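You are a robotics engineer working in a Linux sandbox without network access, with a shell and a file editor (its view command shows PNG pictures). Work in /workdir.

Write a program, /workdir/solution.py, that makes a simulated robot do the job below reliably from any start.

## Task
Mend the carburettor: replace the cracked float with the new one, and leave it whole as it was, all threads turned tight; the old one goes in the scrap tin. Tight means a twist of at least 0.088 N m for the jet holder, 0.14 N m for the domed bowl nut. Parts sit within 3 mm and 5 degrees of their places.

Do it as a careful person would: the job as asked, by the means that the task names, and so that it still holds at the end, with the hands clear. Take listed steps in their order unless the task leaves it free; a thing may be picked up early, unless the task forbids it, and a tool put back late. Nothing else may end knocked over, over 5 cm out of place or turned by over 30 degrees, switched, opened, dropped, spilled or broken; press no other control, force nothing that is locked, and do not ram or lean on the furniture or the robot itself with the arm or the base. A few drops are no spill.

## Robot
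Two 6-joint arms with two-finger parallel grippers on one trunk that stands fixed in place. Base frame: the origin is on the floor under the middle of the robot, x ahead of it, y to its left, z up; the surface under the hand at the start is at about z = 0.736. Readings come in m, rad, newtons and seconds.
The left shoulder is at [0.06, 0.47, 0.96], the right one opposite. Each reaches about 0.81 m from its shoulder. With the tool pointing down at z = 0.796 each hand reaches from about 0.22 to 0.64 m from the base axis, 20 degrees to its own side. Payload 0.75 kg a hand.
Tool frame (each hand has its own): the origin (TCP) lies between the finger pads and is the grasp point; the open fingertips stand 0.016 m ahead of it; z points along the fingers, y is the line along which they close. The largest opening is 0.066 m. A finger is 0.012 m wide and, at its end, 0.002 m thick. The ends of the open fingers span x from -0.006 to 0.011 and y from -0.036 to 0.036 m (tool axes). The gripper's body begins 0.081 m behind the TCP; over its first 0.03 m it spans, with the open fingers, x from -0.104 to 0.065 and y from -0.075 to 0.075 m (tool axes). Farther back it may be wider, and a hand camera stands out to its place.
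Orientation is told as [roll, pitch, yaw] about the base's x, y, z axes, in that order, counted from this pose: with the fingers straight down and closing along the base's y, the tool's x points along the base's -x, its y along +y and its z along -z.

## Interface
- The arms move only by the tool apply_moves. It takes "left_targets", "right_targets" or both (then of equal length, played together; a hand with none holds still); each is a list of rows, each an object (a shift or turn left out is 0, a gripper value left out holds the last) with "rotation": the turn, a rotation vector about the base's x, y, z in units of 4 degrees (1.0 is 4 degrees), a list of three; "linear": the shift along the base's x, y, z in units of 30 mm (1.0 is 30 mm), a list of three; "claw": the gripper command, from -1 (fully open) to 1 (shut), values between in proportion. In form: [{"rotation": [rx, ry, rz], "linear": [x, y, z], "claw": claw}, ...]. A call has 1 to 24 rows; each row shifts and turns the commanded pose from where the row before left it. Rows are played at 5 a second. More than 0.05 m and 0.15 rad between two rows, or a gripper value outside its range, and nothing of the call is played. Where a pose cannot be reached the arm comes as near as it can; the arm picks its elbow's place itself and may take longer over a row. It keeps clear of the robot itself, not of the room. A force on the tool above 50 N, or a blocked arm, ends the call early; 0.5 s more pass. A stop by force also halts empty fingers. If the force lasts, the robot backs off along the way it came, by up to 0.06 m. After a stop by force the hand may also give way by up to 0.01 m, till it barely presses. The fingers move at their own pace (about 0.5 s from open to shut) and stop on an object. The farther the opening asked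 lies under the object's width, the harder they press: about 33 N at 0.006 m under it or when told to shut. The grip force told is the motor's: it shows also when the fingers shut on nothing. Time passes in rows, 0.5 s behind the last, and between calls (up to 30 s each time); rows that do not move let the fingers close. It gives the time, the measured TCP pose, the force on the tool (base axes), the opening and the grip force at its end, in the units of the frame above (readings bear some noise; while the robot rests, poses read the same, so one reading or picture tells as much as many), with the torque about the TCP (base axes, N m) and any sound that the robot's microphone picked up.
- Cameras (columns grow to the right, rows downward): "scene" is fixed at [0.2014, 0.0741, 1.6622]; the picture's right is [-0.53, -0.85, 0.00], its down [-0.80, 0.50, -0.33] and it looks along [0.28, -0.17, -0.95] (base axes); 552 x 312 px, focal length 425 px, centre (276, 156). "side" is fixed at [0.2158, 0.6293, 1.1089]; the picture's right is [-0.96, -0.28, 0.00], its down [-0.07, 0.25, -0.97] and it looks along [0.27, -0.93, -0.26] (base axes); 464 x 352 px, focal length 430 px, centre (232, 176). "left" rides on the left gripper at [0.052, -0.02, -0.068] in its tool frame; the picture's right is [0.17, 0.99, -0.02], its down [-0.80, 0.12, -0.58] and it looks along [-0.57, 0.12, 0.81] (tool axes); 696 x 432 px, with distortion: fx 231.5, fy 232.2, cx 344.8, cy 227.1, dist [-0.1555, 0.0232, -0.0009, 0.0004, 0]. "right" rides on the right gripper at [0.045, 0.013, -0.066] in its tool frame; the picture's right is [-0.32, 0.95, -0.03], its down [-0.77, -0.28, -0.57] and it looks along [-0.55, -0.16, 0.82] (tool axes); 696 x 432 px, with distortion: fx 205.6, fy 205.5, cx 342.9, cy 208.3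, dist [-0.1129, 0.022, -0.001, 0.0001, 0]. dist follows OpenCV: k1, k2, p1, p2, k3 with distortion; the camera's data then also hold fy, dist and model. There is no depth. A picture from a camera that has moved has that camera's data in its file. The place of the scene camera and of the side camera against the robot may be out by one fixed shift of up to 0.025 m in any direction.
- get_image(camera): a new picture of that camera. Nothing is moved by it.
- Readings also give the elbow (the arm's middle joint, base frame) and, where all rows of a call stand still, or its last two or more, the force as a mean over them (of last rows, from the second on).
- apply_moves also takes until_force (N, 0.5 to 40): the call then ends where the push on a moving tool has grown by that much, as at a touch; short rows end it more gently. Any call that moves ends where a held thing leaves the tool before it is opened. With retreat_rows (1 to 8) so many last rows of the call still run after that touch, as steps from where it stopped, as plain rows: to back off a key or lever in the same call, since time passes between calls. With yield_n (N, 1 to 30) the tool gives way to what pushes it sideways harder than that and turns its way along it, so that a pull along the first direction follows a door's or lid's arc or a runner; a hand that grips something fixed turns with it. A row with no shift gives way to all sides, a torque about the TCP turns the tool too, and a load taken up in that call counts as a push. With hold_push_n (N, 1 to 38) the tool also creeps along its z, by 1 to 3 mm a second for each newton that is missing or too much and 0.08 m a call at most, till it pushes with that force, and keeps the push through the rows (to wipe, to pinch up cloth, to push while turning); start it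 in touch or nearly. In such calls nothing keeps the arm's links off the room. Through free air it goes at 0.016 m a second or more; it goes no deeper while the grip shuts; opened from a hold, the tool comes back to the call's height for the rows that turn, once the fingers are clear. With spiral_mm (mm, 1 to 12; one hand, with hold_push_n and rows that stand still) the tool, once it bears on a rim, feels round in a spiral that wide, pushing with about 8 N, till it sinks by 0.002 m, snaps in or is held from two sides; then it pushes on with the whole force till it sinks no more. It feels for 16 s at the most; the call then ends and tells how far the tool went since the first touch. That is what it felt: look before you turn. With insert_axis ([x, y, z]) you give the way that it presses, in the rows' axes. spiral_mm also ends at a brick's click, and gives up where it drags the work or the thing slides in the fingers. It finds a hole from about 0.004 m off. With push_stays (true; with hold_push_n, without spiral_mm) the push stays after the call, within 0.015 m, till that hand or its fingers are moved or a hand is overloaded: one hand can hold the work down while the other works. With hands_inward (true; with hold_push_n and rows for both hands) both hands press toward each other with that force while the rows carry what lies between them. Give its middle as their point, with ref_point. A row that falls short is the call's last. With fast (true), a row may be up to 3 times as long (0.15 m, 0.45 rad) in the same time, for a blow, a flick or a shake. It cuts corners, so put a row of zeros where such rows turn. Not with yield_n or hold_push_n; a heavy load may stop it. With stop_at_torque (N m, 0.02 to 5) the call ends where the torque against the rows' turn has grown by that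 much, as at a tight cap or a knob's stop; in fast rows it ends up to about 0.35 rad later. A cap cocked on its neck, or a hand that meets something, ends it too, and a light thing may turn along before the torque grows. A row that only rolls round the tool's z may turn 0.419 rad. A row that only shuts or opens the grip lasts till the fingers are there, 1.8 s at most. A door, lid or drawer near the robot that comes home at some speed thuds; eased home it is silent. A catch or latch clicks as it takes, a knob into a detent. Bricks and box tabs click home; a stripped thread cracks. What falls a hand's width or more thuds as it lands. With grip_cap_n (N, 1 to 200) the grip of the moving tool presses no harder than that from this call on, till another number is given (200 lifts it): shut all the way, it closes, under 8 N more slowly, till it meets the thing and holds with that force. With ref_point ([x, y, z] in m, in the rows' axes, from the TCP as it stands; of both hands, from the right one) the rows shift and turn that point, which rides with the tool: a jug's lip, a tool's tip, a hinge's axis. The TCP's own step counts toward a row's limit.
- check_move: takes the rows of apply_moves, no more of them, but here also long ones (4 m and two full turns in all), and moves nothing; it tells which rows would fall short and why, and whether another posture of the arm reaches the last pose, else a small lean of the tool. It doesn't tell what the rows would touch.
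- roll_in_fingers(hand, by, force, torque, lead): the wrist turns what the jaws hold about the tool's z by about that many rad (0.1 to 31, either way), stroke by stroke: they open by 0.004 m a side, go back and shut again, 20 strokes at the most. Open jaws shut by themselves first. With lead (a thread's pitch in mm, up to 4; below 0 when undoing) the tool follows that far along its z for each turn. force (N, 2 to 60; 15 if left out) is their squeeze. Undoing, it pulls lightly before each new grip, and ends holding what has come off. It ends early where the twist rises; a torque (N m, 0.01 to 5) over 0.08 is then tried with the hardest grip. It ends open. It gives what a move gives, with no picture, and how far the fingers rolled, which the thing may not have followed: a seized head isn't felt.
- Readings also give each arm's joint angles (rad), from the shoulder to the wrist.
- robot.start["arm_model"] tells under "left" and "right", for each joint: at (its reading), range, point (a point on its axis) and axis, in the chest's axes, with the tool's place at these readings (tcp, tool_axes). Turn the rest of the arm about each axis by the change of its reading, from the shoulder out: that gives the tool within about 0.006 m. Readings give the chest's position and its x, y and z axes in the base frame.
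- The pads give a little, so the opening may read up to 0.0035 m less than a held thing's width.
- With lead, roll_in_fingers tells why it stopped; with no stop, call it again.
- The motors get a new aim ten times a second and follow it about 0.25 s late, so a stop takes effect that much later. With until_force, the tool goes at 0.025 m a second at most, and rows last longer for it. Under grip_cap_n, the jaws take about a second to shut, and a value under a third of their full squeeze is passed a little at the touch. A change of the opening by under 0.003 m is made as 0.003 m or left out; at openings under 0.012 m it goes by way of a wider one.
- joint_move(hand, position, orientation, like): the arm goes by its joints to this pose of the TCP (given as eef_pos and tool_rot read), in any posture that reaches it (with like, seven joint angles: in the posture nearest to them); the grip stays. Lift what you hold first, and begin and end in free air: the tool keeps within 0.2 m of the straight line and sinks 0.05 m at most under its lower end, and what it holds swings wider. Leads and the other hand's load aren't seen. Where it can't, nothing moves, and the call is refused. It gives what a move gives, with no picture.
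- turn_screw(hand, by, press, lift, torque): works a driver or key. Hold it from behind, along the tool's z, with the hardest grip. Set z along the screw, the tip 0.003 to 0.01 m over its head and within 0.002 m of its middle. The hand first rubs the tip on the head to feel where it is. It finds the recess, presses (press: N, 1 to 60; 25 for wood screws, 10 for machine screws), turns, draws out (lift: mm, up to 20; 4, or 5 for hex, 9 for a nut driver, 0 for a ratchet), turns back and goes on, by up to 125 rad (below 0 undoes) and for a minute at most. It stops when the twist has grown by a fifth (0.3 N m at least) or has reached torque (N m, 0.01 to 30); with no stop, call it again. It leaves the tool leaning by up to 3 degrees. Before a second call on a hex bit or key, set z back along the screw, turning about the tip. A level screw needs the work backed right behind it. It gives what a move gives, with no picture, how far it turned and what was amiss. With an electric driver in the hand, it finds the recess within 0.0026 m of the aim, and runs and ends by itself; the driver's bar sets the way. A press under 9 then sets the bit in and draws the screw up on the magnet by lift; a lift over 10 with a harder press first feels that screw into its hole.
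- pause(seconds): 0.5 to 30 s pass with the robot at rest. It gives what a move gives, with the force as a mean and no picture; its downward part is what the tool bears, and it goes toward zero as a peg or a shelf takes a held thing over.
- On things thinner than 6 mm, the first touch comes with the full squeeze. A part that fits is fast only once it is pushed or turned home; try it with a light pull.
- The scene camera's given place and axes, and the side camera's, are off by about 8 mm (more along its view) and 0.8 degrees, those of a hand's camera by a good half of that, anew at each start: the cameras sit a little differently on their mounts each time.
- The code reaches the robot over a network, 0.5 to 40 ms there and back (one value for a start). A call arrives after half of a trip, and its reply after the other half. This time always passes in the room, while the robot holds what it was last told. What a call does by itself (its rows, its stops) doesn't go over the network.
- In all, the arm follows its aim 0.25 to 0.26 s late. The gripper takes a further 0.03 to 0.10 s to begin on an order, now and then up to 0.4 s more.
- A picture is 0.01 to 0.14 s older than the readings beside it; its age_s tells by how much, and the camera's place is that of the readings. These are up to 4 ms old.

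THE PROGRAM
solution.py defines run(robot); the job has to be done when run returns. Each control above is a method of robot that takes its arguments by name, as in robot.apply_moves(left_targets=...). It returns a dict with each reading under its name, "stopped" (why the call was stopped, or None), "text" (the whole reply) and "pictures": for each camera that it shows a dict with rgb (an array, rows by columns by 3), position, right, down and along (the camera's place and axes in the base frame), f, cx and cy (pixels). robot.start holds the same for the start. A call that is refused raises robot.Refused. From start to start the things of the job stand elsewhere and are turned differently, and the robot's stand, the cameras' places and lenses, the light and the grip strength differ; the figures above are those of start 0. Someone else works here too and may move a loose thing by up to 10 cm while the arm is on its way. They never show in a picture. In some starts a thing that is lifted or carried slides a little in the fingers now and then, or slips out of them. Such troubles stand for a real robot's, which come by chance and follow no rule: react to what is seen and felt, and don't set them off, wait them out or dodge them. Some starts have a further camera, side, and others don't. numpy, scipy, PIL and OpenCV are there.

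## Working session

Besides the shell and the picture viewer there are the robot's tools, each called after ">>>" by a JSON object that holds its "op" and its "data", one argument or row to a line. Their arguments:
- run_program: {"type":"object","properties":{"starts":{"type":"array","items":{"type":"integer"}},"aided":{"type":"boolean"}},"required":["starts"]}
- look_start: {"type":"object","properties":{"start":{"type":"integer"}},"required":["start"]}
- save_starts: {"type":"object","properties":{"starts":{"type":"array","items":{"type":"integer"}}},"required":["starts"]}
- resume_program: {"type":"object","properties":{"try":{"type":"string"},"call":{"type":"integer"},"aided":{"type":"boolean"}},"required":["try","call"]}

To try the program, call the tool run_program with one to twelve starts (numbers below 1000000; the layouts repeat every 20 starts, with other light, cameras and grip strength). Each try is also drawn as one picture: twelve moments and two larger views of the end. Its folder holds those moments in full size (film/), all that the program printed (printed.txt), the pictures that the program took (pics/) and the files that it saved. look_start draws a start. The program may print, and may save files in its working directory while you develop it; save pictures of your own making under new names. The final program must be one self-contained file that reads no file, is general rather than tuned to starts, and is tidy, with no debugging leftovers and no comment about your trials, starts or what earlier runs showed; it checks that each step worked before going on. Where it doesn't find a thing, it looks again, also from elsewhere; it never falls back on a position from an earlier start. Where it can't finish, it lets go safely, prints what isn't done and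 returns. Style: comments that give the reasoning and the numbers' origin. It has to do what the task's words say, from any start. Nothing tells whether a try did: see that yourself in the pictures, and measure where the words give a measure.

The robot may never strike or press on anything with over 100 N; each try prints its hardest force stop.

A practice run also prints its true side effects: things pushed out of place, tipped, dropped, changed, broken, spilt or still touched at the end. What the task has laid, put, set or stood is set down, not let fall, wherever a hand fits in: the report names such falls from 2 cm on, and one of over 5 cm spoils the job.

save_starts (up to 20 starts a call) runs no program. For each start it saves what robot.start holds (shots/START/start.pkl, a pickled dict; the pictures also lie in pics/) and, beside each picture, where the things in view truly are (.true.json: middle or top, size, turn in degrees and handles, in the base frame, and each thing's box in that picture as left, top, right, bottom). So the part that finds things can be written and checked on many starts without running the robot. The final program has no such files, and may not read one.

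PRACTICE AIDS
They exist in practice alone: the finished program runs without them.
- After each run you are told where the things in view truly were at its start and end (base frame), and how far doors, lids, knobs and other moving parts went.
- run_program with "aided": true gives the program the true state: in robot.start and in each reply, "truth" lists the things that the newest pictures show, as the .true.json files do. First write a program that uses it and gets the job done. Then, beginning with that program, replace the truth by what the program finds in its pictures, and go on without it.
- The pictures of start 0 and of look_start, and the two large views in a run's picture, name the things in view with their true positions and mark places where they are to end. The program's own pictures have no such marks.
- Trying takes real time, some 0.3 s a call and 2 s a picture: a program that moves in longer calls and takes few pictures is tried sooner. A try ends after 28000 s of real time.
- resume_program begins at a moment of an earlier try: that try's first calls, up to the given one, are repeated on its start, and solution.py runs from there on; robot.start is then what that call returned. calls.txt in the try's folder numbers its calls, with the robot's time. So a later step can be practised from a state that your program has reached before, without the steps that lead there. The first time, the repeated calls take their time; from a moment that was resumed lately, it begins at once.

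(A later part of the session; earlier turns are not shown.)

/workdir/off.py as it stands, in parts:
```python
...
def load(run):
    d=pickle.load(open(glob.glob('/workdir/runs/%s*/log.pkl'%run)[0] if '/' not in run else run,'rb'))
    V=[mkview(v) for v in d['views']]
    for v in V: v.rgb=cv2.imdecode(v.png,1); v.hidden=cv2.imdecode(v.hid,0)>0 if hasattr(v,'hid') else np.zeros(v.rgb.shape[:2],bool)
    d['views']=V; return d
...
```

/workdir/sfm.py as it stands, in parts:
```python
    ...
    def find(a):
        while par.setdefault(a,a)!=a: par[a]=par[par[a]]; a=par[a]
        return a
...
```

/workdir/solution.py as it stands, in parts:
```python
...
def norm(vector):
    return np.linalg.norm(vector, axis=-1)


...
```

>>> {"op": "run_program", "data": {
  "starts": [547,548,549,550,551,552,553,554,555,556]
}}

```text
start 547: the program ran to its end; ended at 3257 s after 2816 calls; force stops 0; side effects: none; picture: runs/048_start547/film.png
truly, at the start (base frame, m): carburettor body middle [0.338, 0.016, 0.807], turned -63.0 degrees; float middle [0.369, -0.182, 0.753], turned 152.0 degrees; float bowl middle [0.338, 0.016, 0.842], turned -63.0 degrees; red fibre washer middle [0.338, 0.016, 0.867], turned -63.0 degrees; domed bowl nut middle [0.338, 0.016, 0.876], turned -63.0 degrees; scrap tin top [0.474, 0.079, 0.742], turned -78.0 degrees; carburettor parts board middle [0.442, -0.231, 0.745], turned -87.0 degrees; scrap tin middle [0.474, 0.079, 0.75], turned -78.0 degrees
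truly, at the end (base frame, m): carburettor body middle [0.33, 0.033, 0.807], turned -68.0 degrees; float middle [0.33, 0.033, 0.83], turned 162.0 degrees; float bowl middle [0.331, 0.032, 0.842], turned -66.0 degrees; red fibre washer middle [0.33, 0.032, 0.867], turned -61.0 degrees; domed bowl nut middle [0.33, 0.033, 0.876], turned 114.0 degrees; cracked float middle [0.475, 0.076, 0.75], turned -29.0 degrees; scrap tin top [0.474, 0.079, 0.742], turned -78.0 degrees; carburettor parts board middle [0.442, -0.231, 0.745], turned -87.0 degrees

start 548: the program ran to its end; ended at 3325 s after 2868 calls; force stops 0; side effects: none; picture: runs/048_start548/film.png
truly, at the start (base frame, m): carburettor body middle [0.371, 0.011, 0.818], turned -85.0 degrees; float middle [0.402, -0.224, 0.763], turned -49.0 degrees; float bowl middle [0.371, 0.011, 0.855], turned -85.0 degrees; red fibre washer middle [0.371, 0.011, 0.881], turned -85.0 degrees; domed bowl nut middle [0.371, 0.011, 0.89], turned -85.0 degrees; scrap tin top [0.44, 0.175, 0.751], turned -39.0 degrees; carburettor parts board middle [0.447, -0.18, 0.755], turned -75.0 degrees; scrap tin middle [0.44, 0.175, 0.759], turned -39.0 degrees
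truly, at the end (base frame, m): carburettor body middle [0.364, 0.017, 0.818], turned -87.0 degrees; float middle [0.364, 0.017, 0.842], turned -21.0 degrees; float bowl middle [0.365, 0.017, 0.855], turned -91.0 degrees; red fibre washer middle [0.364, 0.016, 0.881], turned -77.0 degrees; domed bowl nut middle [0.364, 0.017, 0.89], turned -16.0 degrees; cracked float middle [0.438, 0.176, 0.759], turned -66.0 degrees; scrap tin top [0.441, 0.174, 0.751], turned -39.0 degrees; scrap tin middle [0.441, 0.174, 0.759], turned -39.0 degrees; carburettor parts board middle [0.45, -0.178, 0.755], turned -75.0 degrees

start 549: the program ran to its end; ended at 3119 s after 2690 calls; force stops 0; side effects: none; picture: runs/048_start549/film.png
truly, at the start (base frame, m): carburettor body middle [0.326, -0.106, 0.807], turned -63.0 degrees; float middle [0.386, -0.256, 0.752], turned -34.0 degrees; float bowl middle [0.326, -0.106, 0.843], turned -63.0 degrees; red fibre washer middle [0.326, -0.106, 0.869], turned -63.0 degrees; domed bowl nut middle [0.326, -0.106, 0.878], turned -63.0 degrees; scrap tin top [0.43, 0.067, 0.74], turned -111.0 degrees; scrap tin middle [0.43, 0.067, 0.748], turned -111.0 degrees; carburettor parts board middle [0.395, -0.324, 0.744], turned -93.0 degrees
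truly, at the end (base frame, m): carburettor body middle [0.325, -0.107, 0.807], turned -64.0 degrees; float middle [0.326, -0.107, 0.83], turned -14.0 degrees; float bowl middle [0.326, -0.107, 0.843], turned -66.0 degrees; jet holder middle [0.325, -0.107, 0.854], turned 39.0 degrees; domed bowl nut middle [0.325, -0.107, 0.878], turned -138.0 degrees; cracked float middle [0.43, 0.064, 0.748], turned -43.0 degrees; scrap tin top [0.43, 0.067, 0.74], turned -111.0 degrees; carburettor parts board middle [0.395, -0.324, 0.744], turned -93.0 degrees

start 550: the program ran to its end; ended at 3075 s after 2702 calls; force stops 0; side effects: none; picture: runs/048_start550/film.png
truly, at the start (base frame, m): carburettor body middle [0.336, -0.048, 0.811], turned -122.0 degrees; float middle [0.314, -0.186, 0.757], turned 8.0 degrees; float bowl middle [0.336, -0.048, 0.847], turned -122.0 degrees; red fibre washer middle [0.336, -0.048, 0.872], turned -122.0 degrees; domed bowl nut middle [0.336, -0.048, 0.881], turned -122.0 degrees; scrap tin top [0.452, 0.036, 0.745], turned -123.0 degrees; scrap tin middle [0.452, 0.036, 0.754], turned -123.0 degrees; carburettor parts board middle [0.316, -0.298, 0.749], turned -112.0 degrees
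truly, at the end (base frame, m): carburettor body middle [0.335, -0.053, 0.811], turned -125.0 degrees; float middle [0.335, -0.053, 0.834], turned 127.0 degrees; baffle plate middle [0.336, -0.053, 0.849], turned -124.0 degrees; float bowl middle [0.335, -0.053, 0.847], turned -123.0 degrees; red fibre washer middle [0.335, -0.052, 0.872], turned -125.0 degrees; domed bowl nut middle [0.335, -0.053, 0.881], turned 1.0 degrees; cracked float middle [0.455, 0.035, 0.753], turned -106.0 degrees; scrap tin top [0.452, 0.036, 0.745], turned -123.0 degrees; carburettor parts board middle [0.316, -0.297, 0.749], turned -112.0 degrees

start 551: the program ran to its end; ended at 3161 s after 2715 calls; force stops 0; side effects: none; picture: runs/048_start551/film.png
truly, at the start (base frame, m): carburettor body middle [0.383, -0.023, 0.802], turned -82.0 degrees; float middle [0.37, -0.187, 0.746], turned -105.0 degrees; float bowl middle [0.383, -0.023, 0.838], turned -82.0 degrees; red fibre washer middle [0.383, -0.023, 0.864], turned -82.0 degrees; domed bowl nut middle [0.383, -0.023, 0.873], turned -82.0 degrees; scrap tin top [0.454, 0.13, 0.734], turned -97.0 degrees; scrap tin middle [0.454, 0.13, 0.743], turned -97.0 degrees; carburettor parts board middle [0.353, -0.253, 0.738], turned -105.0 degrees; carburettor leaflet middle [0.691, -0.029, 0.863], turned -100.0 degrees
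truly, at the end (base frame, m): carburettor body middle [0.381, -0.027, 0.802], turned -82.0 degrees; float middle [0.381, -0.027, 0.825], turned -80.0 degrees; baffle plate middle [0.38, -0.027, 0.84], turned -83.0 degrees; float bowl middle [0.381, -0.026, 0.838], turned -82.0 degrees; red fibre washer middle [0.381, -0.027, 0.864], turned -84.0 degrees; domed bowl nut middle [0.381, -0.027, 0.873], turned 73.0 degrees; cracked float middle [0.457, 0.129, 0.742], turned -65.0 degrees; scrap tin top [0.454, 0.13, 0.734], turned -97.0 degrees; carburettor parts board middle [0.354, -0.253, 0.738], turned -105.0 degrees

start 552: the program ran to its end; ended at 3357 s after 2887 calls; force stops 0; side effects: none; picture: runs/048_start552/film.png
truly, at the start (base frame, m): carburettor body middle [0.389, -0.08, 0.815], turned -106.0 degrees; float middle [0.275, -0.209, 0.758], turned 126.0 degrees; float bowl middle [0.389, -0.08, 0.852], turned -106.0 degrees; red fibre washer middle [0.389, -0.08, 0.878], turned -106.0 degrees; domed bowl nut middle [0.389, -0.08, 0.887], turned -106.0 degrees; scrap tin top [0.413, 0.06, 0.745], turned -70.0 degrees; carburettor parts board middle [0.263, -0.278, 0.75], turned -102.0 degrees; scrap tin middle [0.413, 0.06, 0.753], turned -70.0 degrees; carburettor leaflet middle [0.687, -0.121, 0.874], turned -84.0 degrees
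truly, at the end (base frame, m): carburettor body middle [0.388, -0.091, 0.815], turned -115.0 degrees; float middle [0.389, -0.091, 0.838], turned 115.0 degrees; float bowl middle [0.389, -0.091, 0.852], turned -114.0 degrees; red fibre washer middle [0.388, -0.091, 0.878], turned -106.0 degrees; domed bowl nut middle [0.388, -0.091, 0.887], turned 13.0 degrees; cracked float middle [0.419, 0.052, 0.754], turned -112.0 degrees; scrap tin top [0.413, 0.06, 0.745], turned -70.0 degrees; carburettor parts board middle [0.264, -0.277, 0.75], turned -102.0 degrees

start 553: the program ran to its end; ended at 3182 s after 2779 calls; force stops 0; side effects: none; picture: runs/048_start553/film.png
truly, at the start (base frame, m): carburettor body middle [0.478, -0.074, 0.806], turned -81.0 degrees; float middle [0.447, -0.289, 0.75], turned 30.0 degrees; float bowl middle [0.478, -0.074, 0.843], turned -81.0 degrees; red fibre washer middle [0.478, -0.074, 0.869], turned -81.0 degrees; domed bowl nut middle [0.478, -0.074, 0.878], turned -81.0 degrees; scrap tin top [0.464, 0.076, 0.738], turned -89.0 degrees; scrap tin middle [0.464, 0.076, 0.747], turned -89.0 degrees; carburettor parts board middle [0.499, -0.296, 0.742], turned -82.0 degrees
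truly, at the end (base frame, m): carburettor body middle [0.454, -0.096, 0.806], turned -84.0 degrees; float middle [0.453, -0.096, 0.83], turned 44.0 degrees; baffle plate middle [0.454, -0.096, 0.845], turned -77.0 degrees; float bowl middle [0.454, -0.096, 0.843], turned -84.0 degrees; red fibre washer middle [0.454, -0.096, 0.869], turned -61.0 degrees; jet holder middle [0.454, -0.096, 0.855], turned -52.0 degrees; domed bowl nut middle [0.454, -0.096, 0.878], turned 97.0 degrees; cracked float middle [0.469, 0.073, 0.747], turned -36.0 degrees; scrap tin top [0.464, 0.076, 0.738], turned -89.0 degrees; carburettor parts board middle [0.5, -0.296, 0.742], turned -82.0 degrees

start 554: the program ran to its end; ended at 4011 s after 3378 calls; force stops 0; side effects: none; picture: runs/048_start554/film.png
truly, at the start (base frame, m): carburettor body middle [0.373, 0.069, 0.812], turned -77.0 degrees; float middle [0.354, -0.153, 0.757], turned -43.0 degrees; float bowl middle [0.373, 0.069, 0.849], turned -77.0 degrees; red fibre washer middle [0.373, 0.069, 0.875], turned -77.0 degrees; domed bowl nut middle [0.373, 0.069, 0.884], turned -77.0 degrees; scrap tin top [0.473, 0.204, 0.744], turned -84.0 degrees; scrap tin middle [0.473, 0.204, 0.753], turned -84.0 degrees; carburettor parts board middle [0.39, -0.186, 0.748], turned -109.0 degrees; carburettor leaflet middle [0.753, 0.11, 0.873], turned -79.0 degrees
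truly, at the end (base frame, m): carburettor body middle [0.373, 0.07, 0.812], turned -76.0 degrees; float middle [0.373, 0.07, 0.836], turned -66.0 degrees; float bowl middle [0.373, 0.07, 0.849], turned -21.0 degrees; red fibre washer middle [0.373, 0.07, 0.875], turned -76.0 degrees; domed bowl nut middle [0.373, 0.07, 0.884], turned -129.0 degrees; cracked float middle [0.474, 0.2, 0.753], turned -58.0 degrees; scrap tin top [0.473, 0.204, 0.744], turned -84.0 degrees; carburettor parts board middle [0.392, -0.185, 0.748], turned -109.0 degrees; scrap tin middle [0.473, 0.204, 0.753], turned -84.0 degrees

start 555: the program ran to its end; ended at 2830 s after 2436 calls; force stops 0; side effects: none; picture: runs/048_start555/film.png
truly, at the start (base frame, m): carburettor body middle [0.371, -0.155, 0.813], turned -82.0 degrees; float middle [0.346, -0.294, 0.759], turned 3.0 degrees; float bowl middle [0.371, -0.155, 0.849], turned -82.0 degrees; red fibre washer middle [0.371, -0.155, 0.874], turned -82.0 degrees; domed bowl nut middle [0.371, -0.155, 0.883], turned -82.0 degrees; scrap tin top [0.4, -0.022, 0.747], turned -106.0 degrees; scrap tin middle [0.4, -0.022, 0.755], turned -106.0 degrees; carburettor leaflet middle [0.708, -0.121, 0.876], turned -95.0 degrees; carburettor parts board middle [0.371, -0.391, 0.751], turned -94.0 degrees
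truly, at the end (base frame, m): carburettor body middle [0.37, -0.157, 0.813], turned -82.0 degrees; float middle [0.369, -0.157, 0.836], turned 131.0 degrees; float bowl middle [0.37, -0.157, 0.849], turned -84.0 degrees; red fibre washer middle [0.369, -0.157, 0.874], turned -79.0 degrees; domed bowl nut middle [0.37, -0.157, 0.883], turned -161.0 degrees; cracked float middle [0.401, -0.022, 0.755], turned -74.0 degrees; scrap tin top [0.4, -0.022, 0.747], turned -106.0 degrees; carburettor parts board middle [0.371, -0.391, 0.751], turned -94.0 degrees

start 556: the program ran to its end; ended at 3091 s after 2652 calls; force stops 0; side effects: none; picture: runs/048_start556/film.png
truly, at the start (base frame, m): carburettor body middle [0.358, -0.061, 0.818], turned -83.0 degrees; float middle [0.288, -0.298, 0.761], turned 154.0 degrees; float bowl middle [0.358, -0.061, 0.855], turned -83.0 degrees; red fibre washer middle [0.358, -0.061, 0.881], turned -83.0 degrees; domed bowl nut middle [0.358, -0.061, 0.89], turned -83.0 degrees; scrap tin top [0.452, 0.079, 0.749], turned -112.0 degrees; carburettor parts board middle [0.33, -0.289, 0.753], turned -95.0 degrees; scrap tin middle [0.452, 0.079, 0.758], turned -112.0 degrees
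truly, at the end (base frame, m): carburettor body middle [0.355, -0.067, 0.818], turned -86.0 degrees; float middle [0.355, -0.067, 0.841], turned 168.0 degrees; float bowl middle [0.356, -0.067, 0.855], turned -86.0 degrees; red fibre washer middle [0.356, -0.068, 0.881], turned -86.0 degrees; jet holder middle [0.355, -0.067, 0.866], turned 157.0 degrees; domed bowl nut middle [0.355, -0.067, 0.89], turned -19.0 degrees; cracked float middle [0.452, 0.077, 0.758], turned -66.0 degrees; scrap tin top [0.452, 0.078, 0.749], turned -112.0 degrees; carburettor parts board middle [0.334, -0.287, 0.753], turned -95.0 degrees
```

```bash
cd /workdir && cmp solution.py runs/048_start556/solution.py && echo same && python3 - <<'E'
import glob,json,cv2,numpy as np
def pics(s): return sorted([f for f in glob.glob('runs/048_start%d/pics/*.png'%s) if '/000_' not in f],key=lambda f:int(f.split('/')[-1].split('_')[0]))
body={547:(.338,.016),548:(.371,.011),549:(.326,-.106),550:(.336,-.048),551:(.383,-.023),552:(.389,-.08),553:(.47,-.08),554:(.373,.069),555:(.371,-.155),556:(.358,-.061)}
for s in body:
    P=pics(s)[26:]; out=''; last=0
    for f in P:
        n=int(f.split('/')[-1].split('_')[0]); c=np.array(json.load(open(f[:-3]+'json'))['position'])
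        k='l' if c[2]<.9 else ('b' if np.linalg.norm(c[:2]-body[s])<.085 else 'h')
        out+=(' ' if n-last>14 else '')+(str(n) if n-last>60 and s in(554,555) else '')+k; last=n
    print(s,len(P),out)
fs=pics(549)[-3:]; ims=[cv2.resize(cv2.imread(f),(520,325)) for f in fs]
cv2.imwrite('/tmp/m.png',np.hstack(ims))
E
```

```text
same
547 143  bbb bbb bbbb bb bb bb bb bbbb bb hbbb hbbb hbbb bbbb bbbb bb bb hbbb hbbb h hbbbbbbhl l b bbbhl l b bbbhlhlllbbbhl l bb bb bb bb bb bb bbbhl lb bbbhl lb bbbhl l bb bb bb bb bb bb bb bb bb bbb
548 132  bbb bbb bb bb bb bb bb bb bb bbbb hbbb hbbb hbbb bb bbbb bbbb bb hbbb hbbb h hbbbbbbhl l b bbbhl l b bbbhl l bb bb bb bb bb bb bbbhh l b bbbhl l b bbbhl l bb bb bb bb bb bb bb bb bbb
549 131  bbb bbb bbbbbbbbbbbb bbbbbb hbbb hbbb hbbb bbbb bbbbbbbb hbbb hbbbbbb h hbbbhl lb bbbhl l b bbbhl l bb bb bb bb bb bb bbbhl l b bbbhl l l b bbbhl l bb bb bb bb bb bb bb bbb
550 128  bbb bbb bbbb bb bb bb bbbb bb bb hbbb hbbb hbbb bb bbbb bbbb bb hbbb hbbb bbb h hbbbhl l b bbbhl l b bbbhl l bb bb bb bb bb bbbhl l b bbbhl l b bbbhl l bb bb bb bb bb bb bb bbb
551 132  bbb bbb bbbbbb bbbbbbbbbbbb hbbb hbbb hbbb bbbbbb bb bb bb hbbb hbbbbbb h hbbbhl lb bbbhl l b bbbhl l bb bb bb bb bb bbbhl l b bbbhl l b bbbhl l bb bb bb bb bb bb bb bb bb bbb
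552 144  bbb bbb bbbbbb bbbbbbbbbbbb hbbb hbbb hbbb bb bb bbbbbbbb hbbb hbbbbbb hh hbbbhl l b bbbhl l b bbbhl l bb bb bb bb bb bb bbbhl l b bbbhl hlllbbbhl l b bbbhl l bb bb bb bb bb bb bb bb bb bbb
553 127  bbb bbb bb bb bb bbbb bb bb hbbb hbbbbbb hbbb bbbbbb bb bbbb hbbb hbbbhbh h hbbbhl lb bbbhl l b bbbhl l bb bb bb bb bb bbbhl l b bbbhl l b bbbhl l bb bb bb bb bb bb bb bbb
554 159  77bbb 176bbb bbbbbbbb bb bbbbbbbb 440hbbb 556hbbb 685hbhhbbb 834hlllbbb 967hlllbbb bbbbbbbb bbbb 1217hbbb 1347hbbb 1464h hbbbbbbhl l b 1754bbbhl l b 1929bbbhl l 2101bbb bb 2242hbbbhl l 2385bb bb bb bb bb bbbhl 2696lb 2862bbbhl l b bbbhl l 3115bb bb bb bb bb bb bb bb bbb
555 125  79bbb 174bbb bbbbbbbb bbbbbbbbbb 427hbbb 544hbbb 683hbbb bbbbbbbbbbbb 901hbbb 1015hbbb 1117h hbbbhl l b 1343bbbhl l b 1509bbbhl l 1644bb bb bb bb bb bbbhl 1923lb 2020bbbhl l b bbbhl l 2247bb bb bb bb bb bb bb bbb
556 130  bbb bbb bb bbbbbbbbbbbbbb bb hbbb hbbb hbbb bb bb bbbb bb bb hbbb hbbbbbb h hbbbhl l b bbbhl l b bbbhl l bb bb bb bb bb bb bbbhl l b bbbhl l b bbbhl l bb bb bb bb bb bb bb bbb
```

View /tmp/m.png

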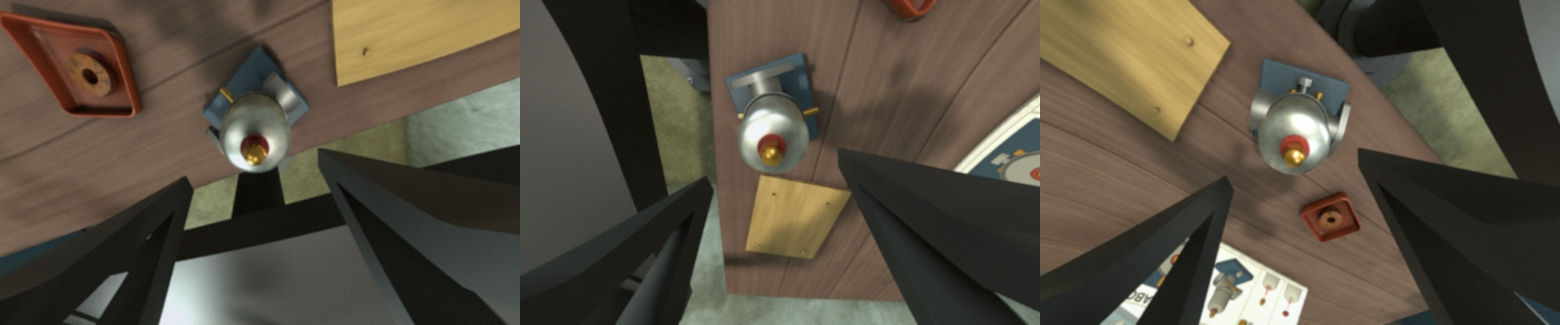

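View /workdir/runs/048_start554/film.png

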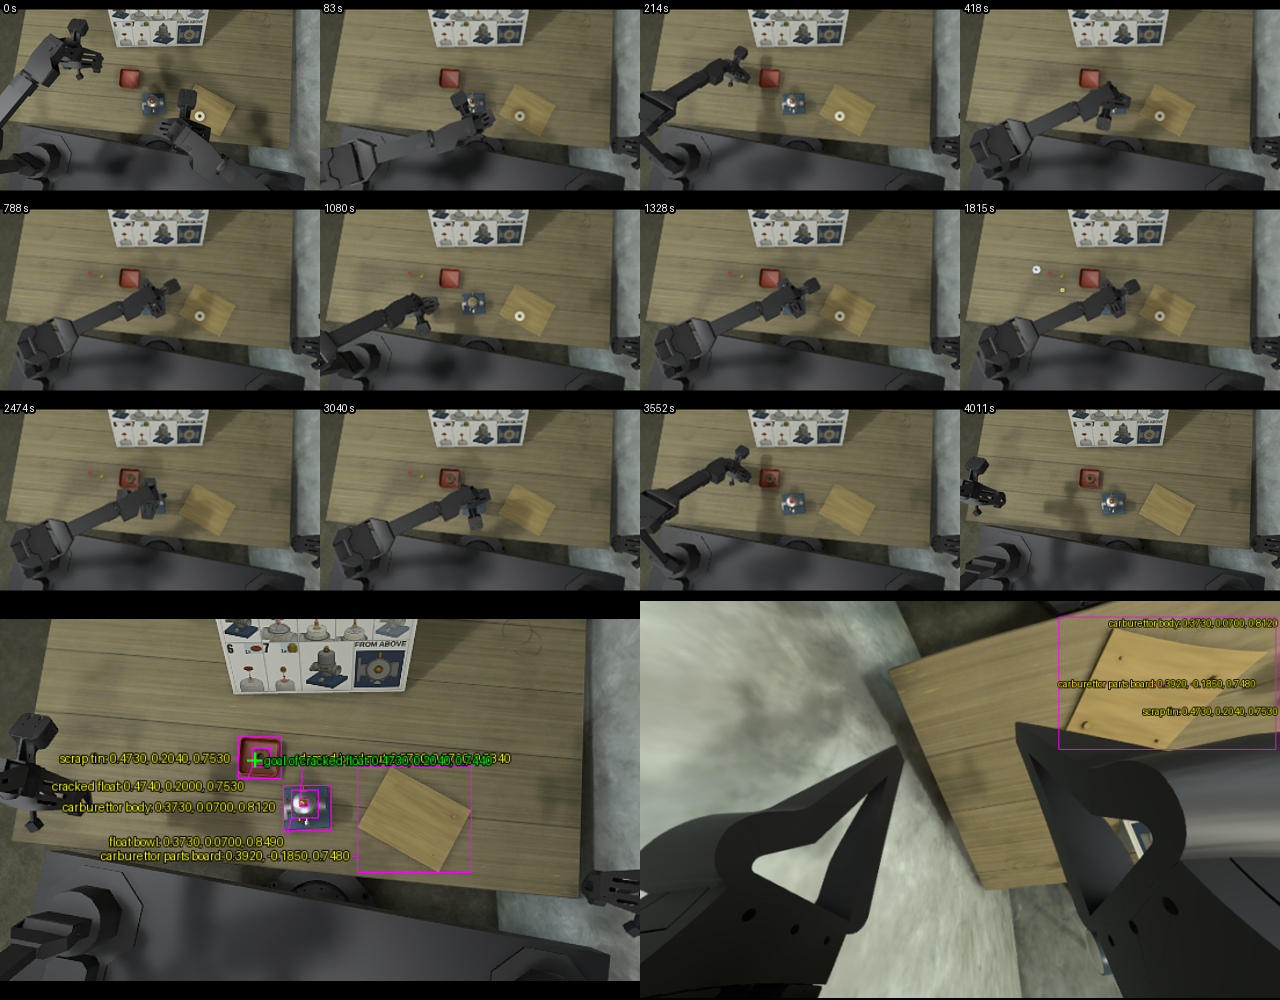

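```bash
cd /workdir && python3 - <<'E'
import glob,json,cv2,numpy as np
def pics(s): return sorted([f for f in glob.glob('runs/048_start%d/pics/*.png'%s) if '/000_' not in f],key=lambda f:int(f.split('/')[-1].split('_')[0]))
body={547:(.338,.016),552:(.389,-.08),554:(.373,.069)}; rows=[]
for s in body:
    P=pics(s)[26:]; K=''
    for f in P:
        c=np.array(json.load(open(f[:-3]+'json'))['position']); K+='l' if c[2]<.9 else ('b' if np.linalg.norm(c[:2]-body[s])<.085 else 'h')
    i=K.find('hlllbbb'); idx=[i-2,i-1,i,i+3] if s!=554 else [i-7,i-4,i+3,i+10]; ims=[]
    for j in idx:
        im=cv2.resize(cv2.imread(P[j]),(480,300)); cv2.putText(im,'%d %s'%(s,P[j].split('/')[-1]),(5,290),0,.55,(0,255,255),1); ims.append(im)
    rows.append(np.hstack(ims))
cv2.imwrite('/tmp/m.png',np.vstack(rows))
E
cat runs/048_start*/printed.txt | wc -c; grep -n "open(\|imread\|pickle\|DEV" solution.py; cmp solution.py solution_final_d.py
```

```text
0
```

View /tmp/m.png

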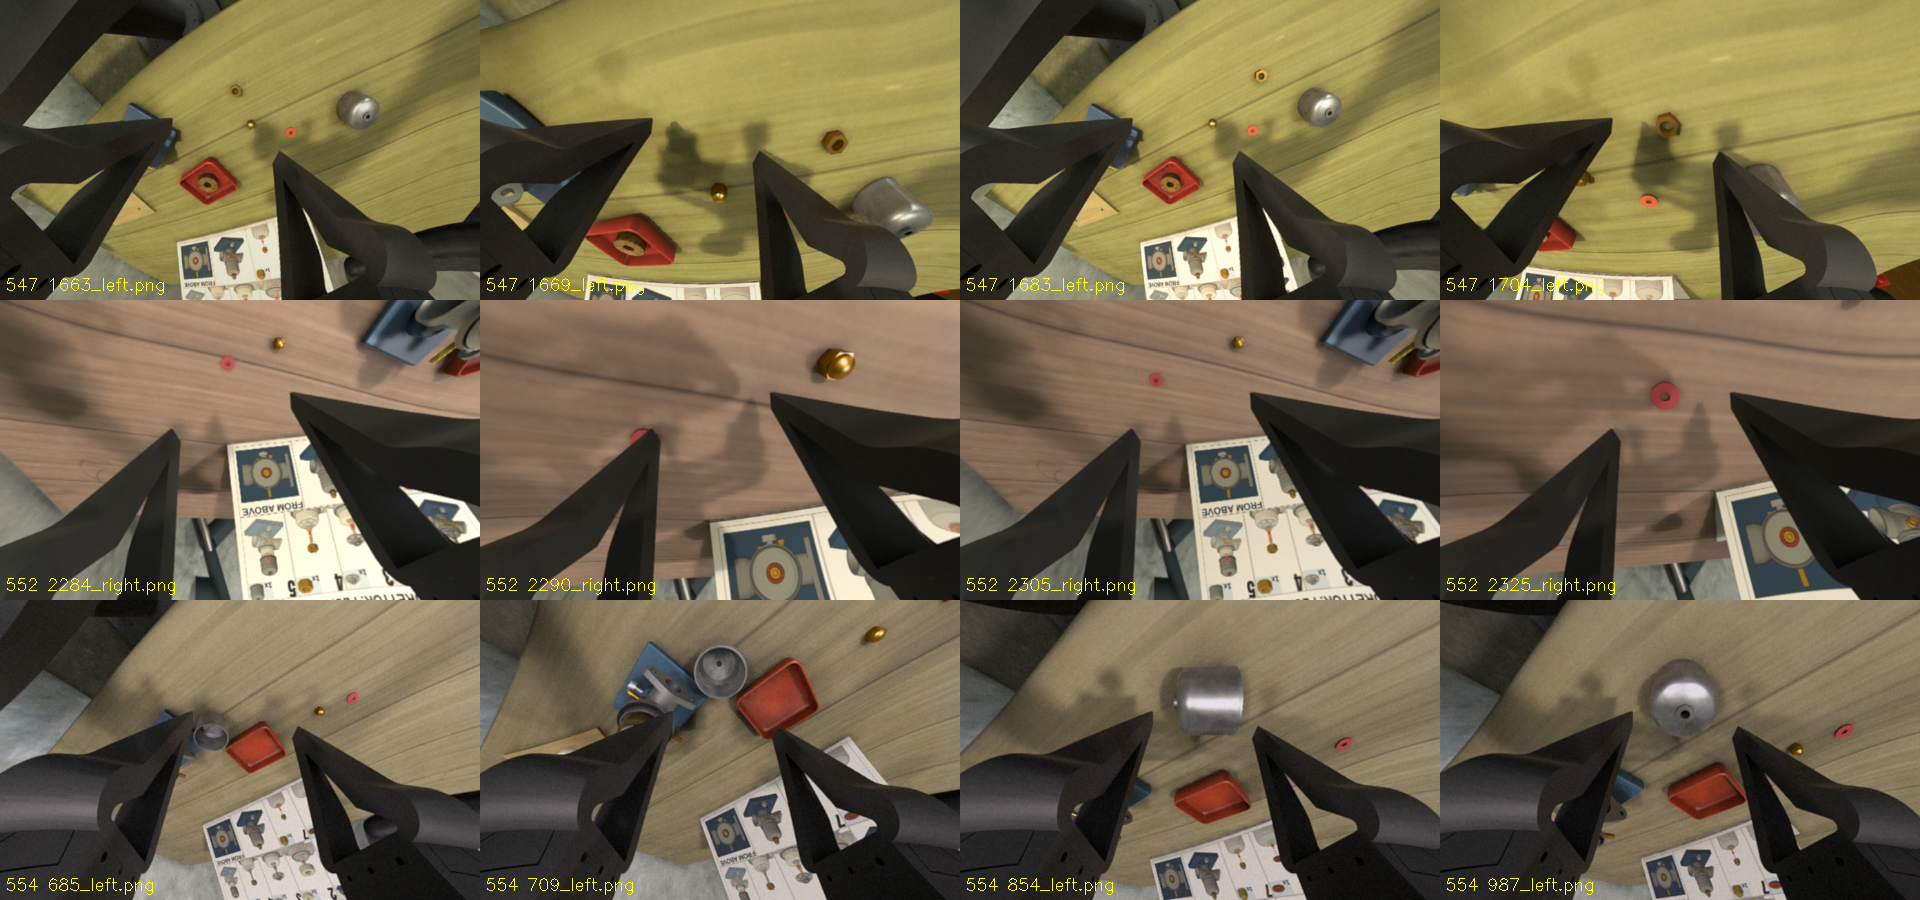

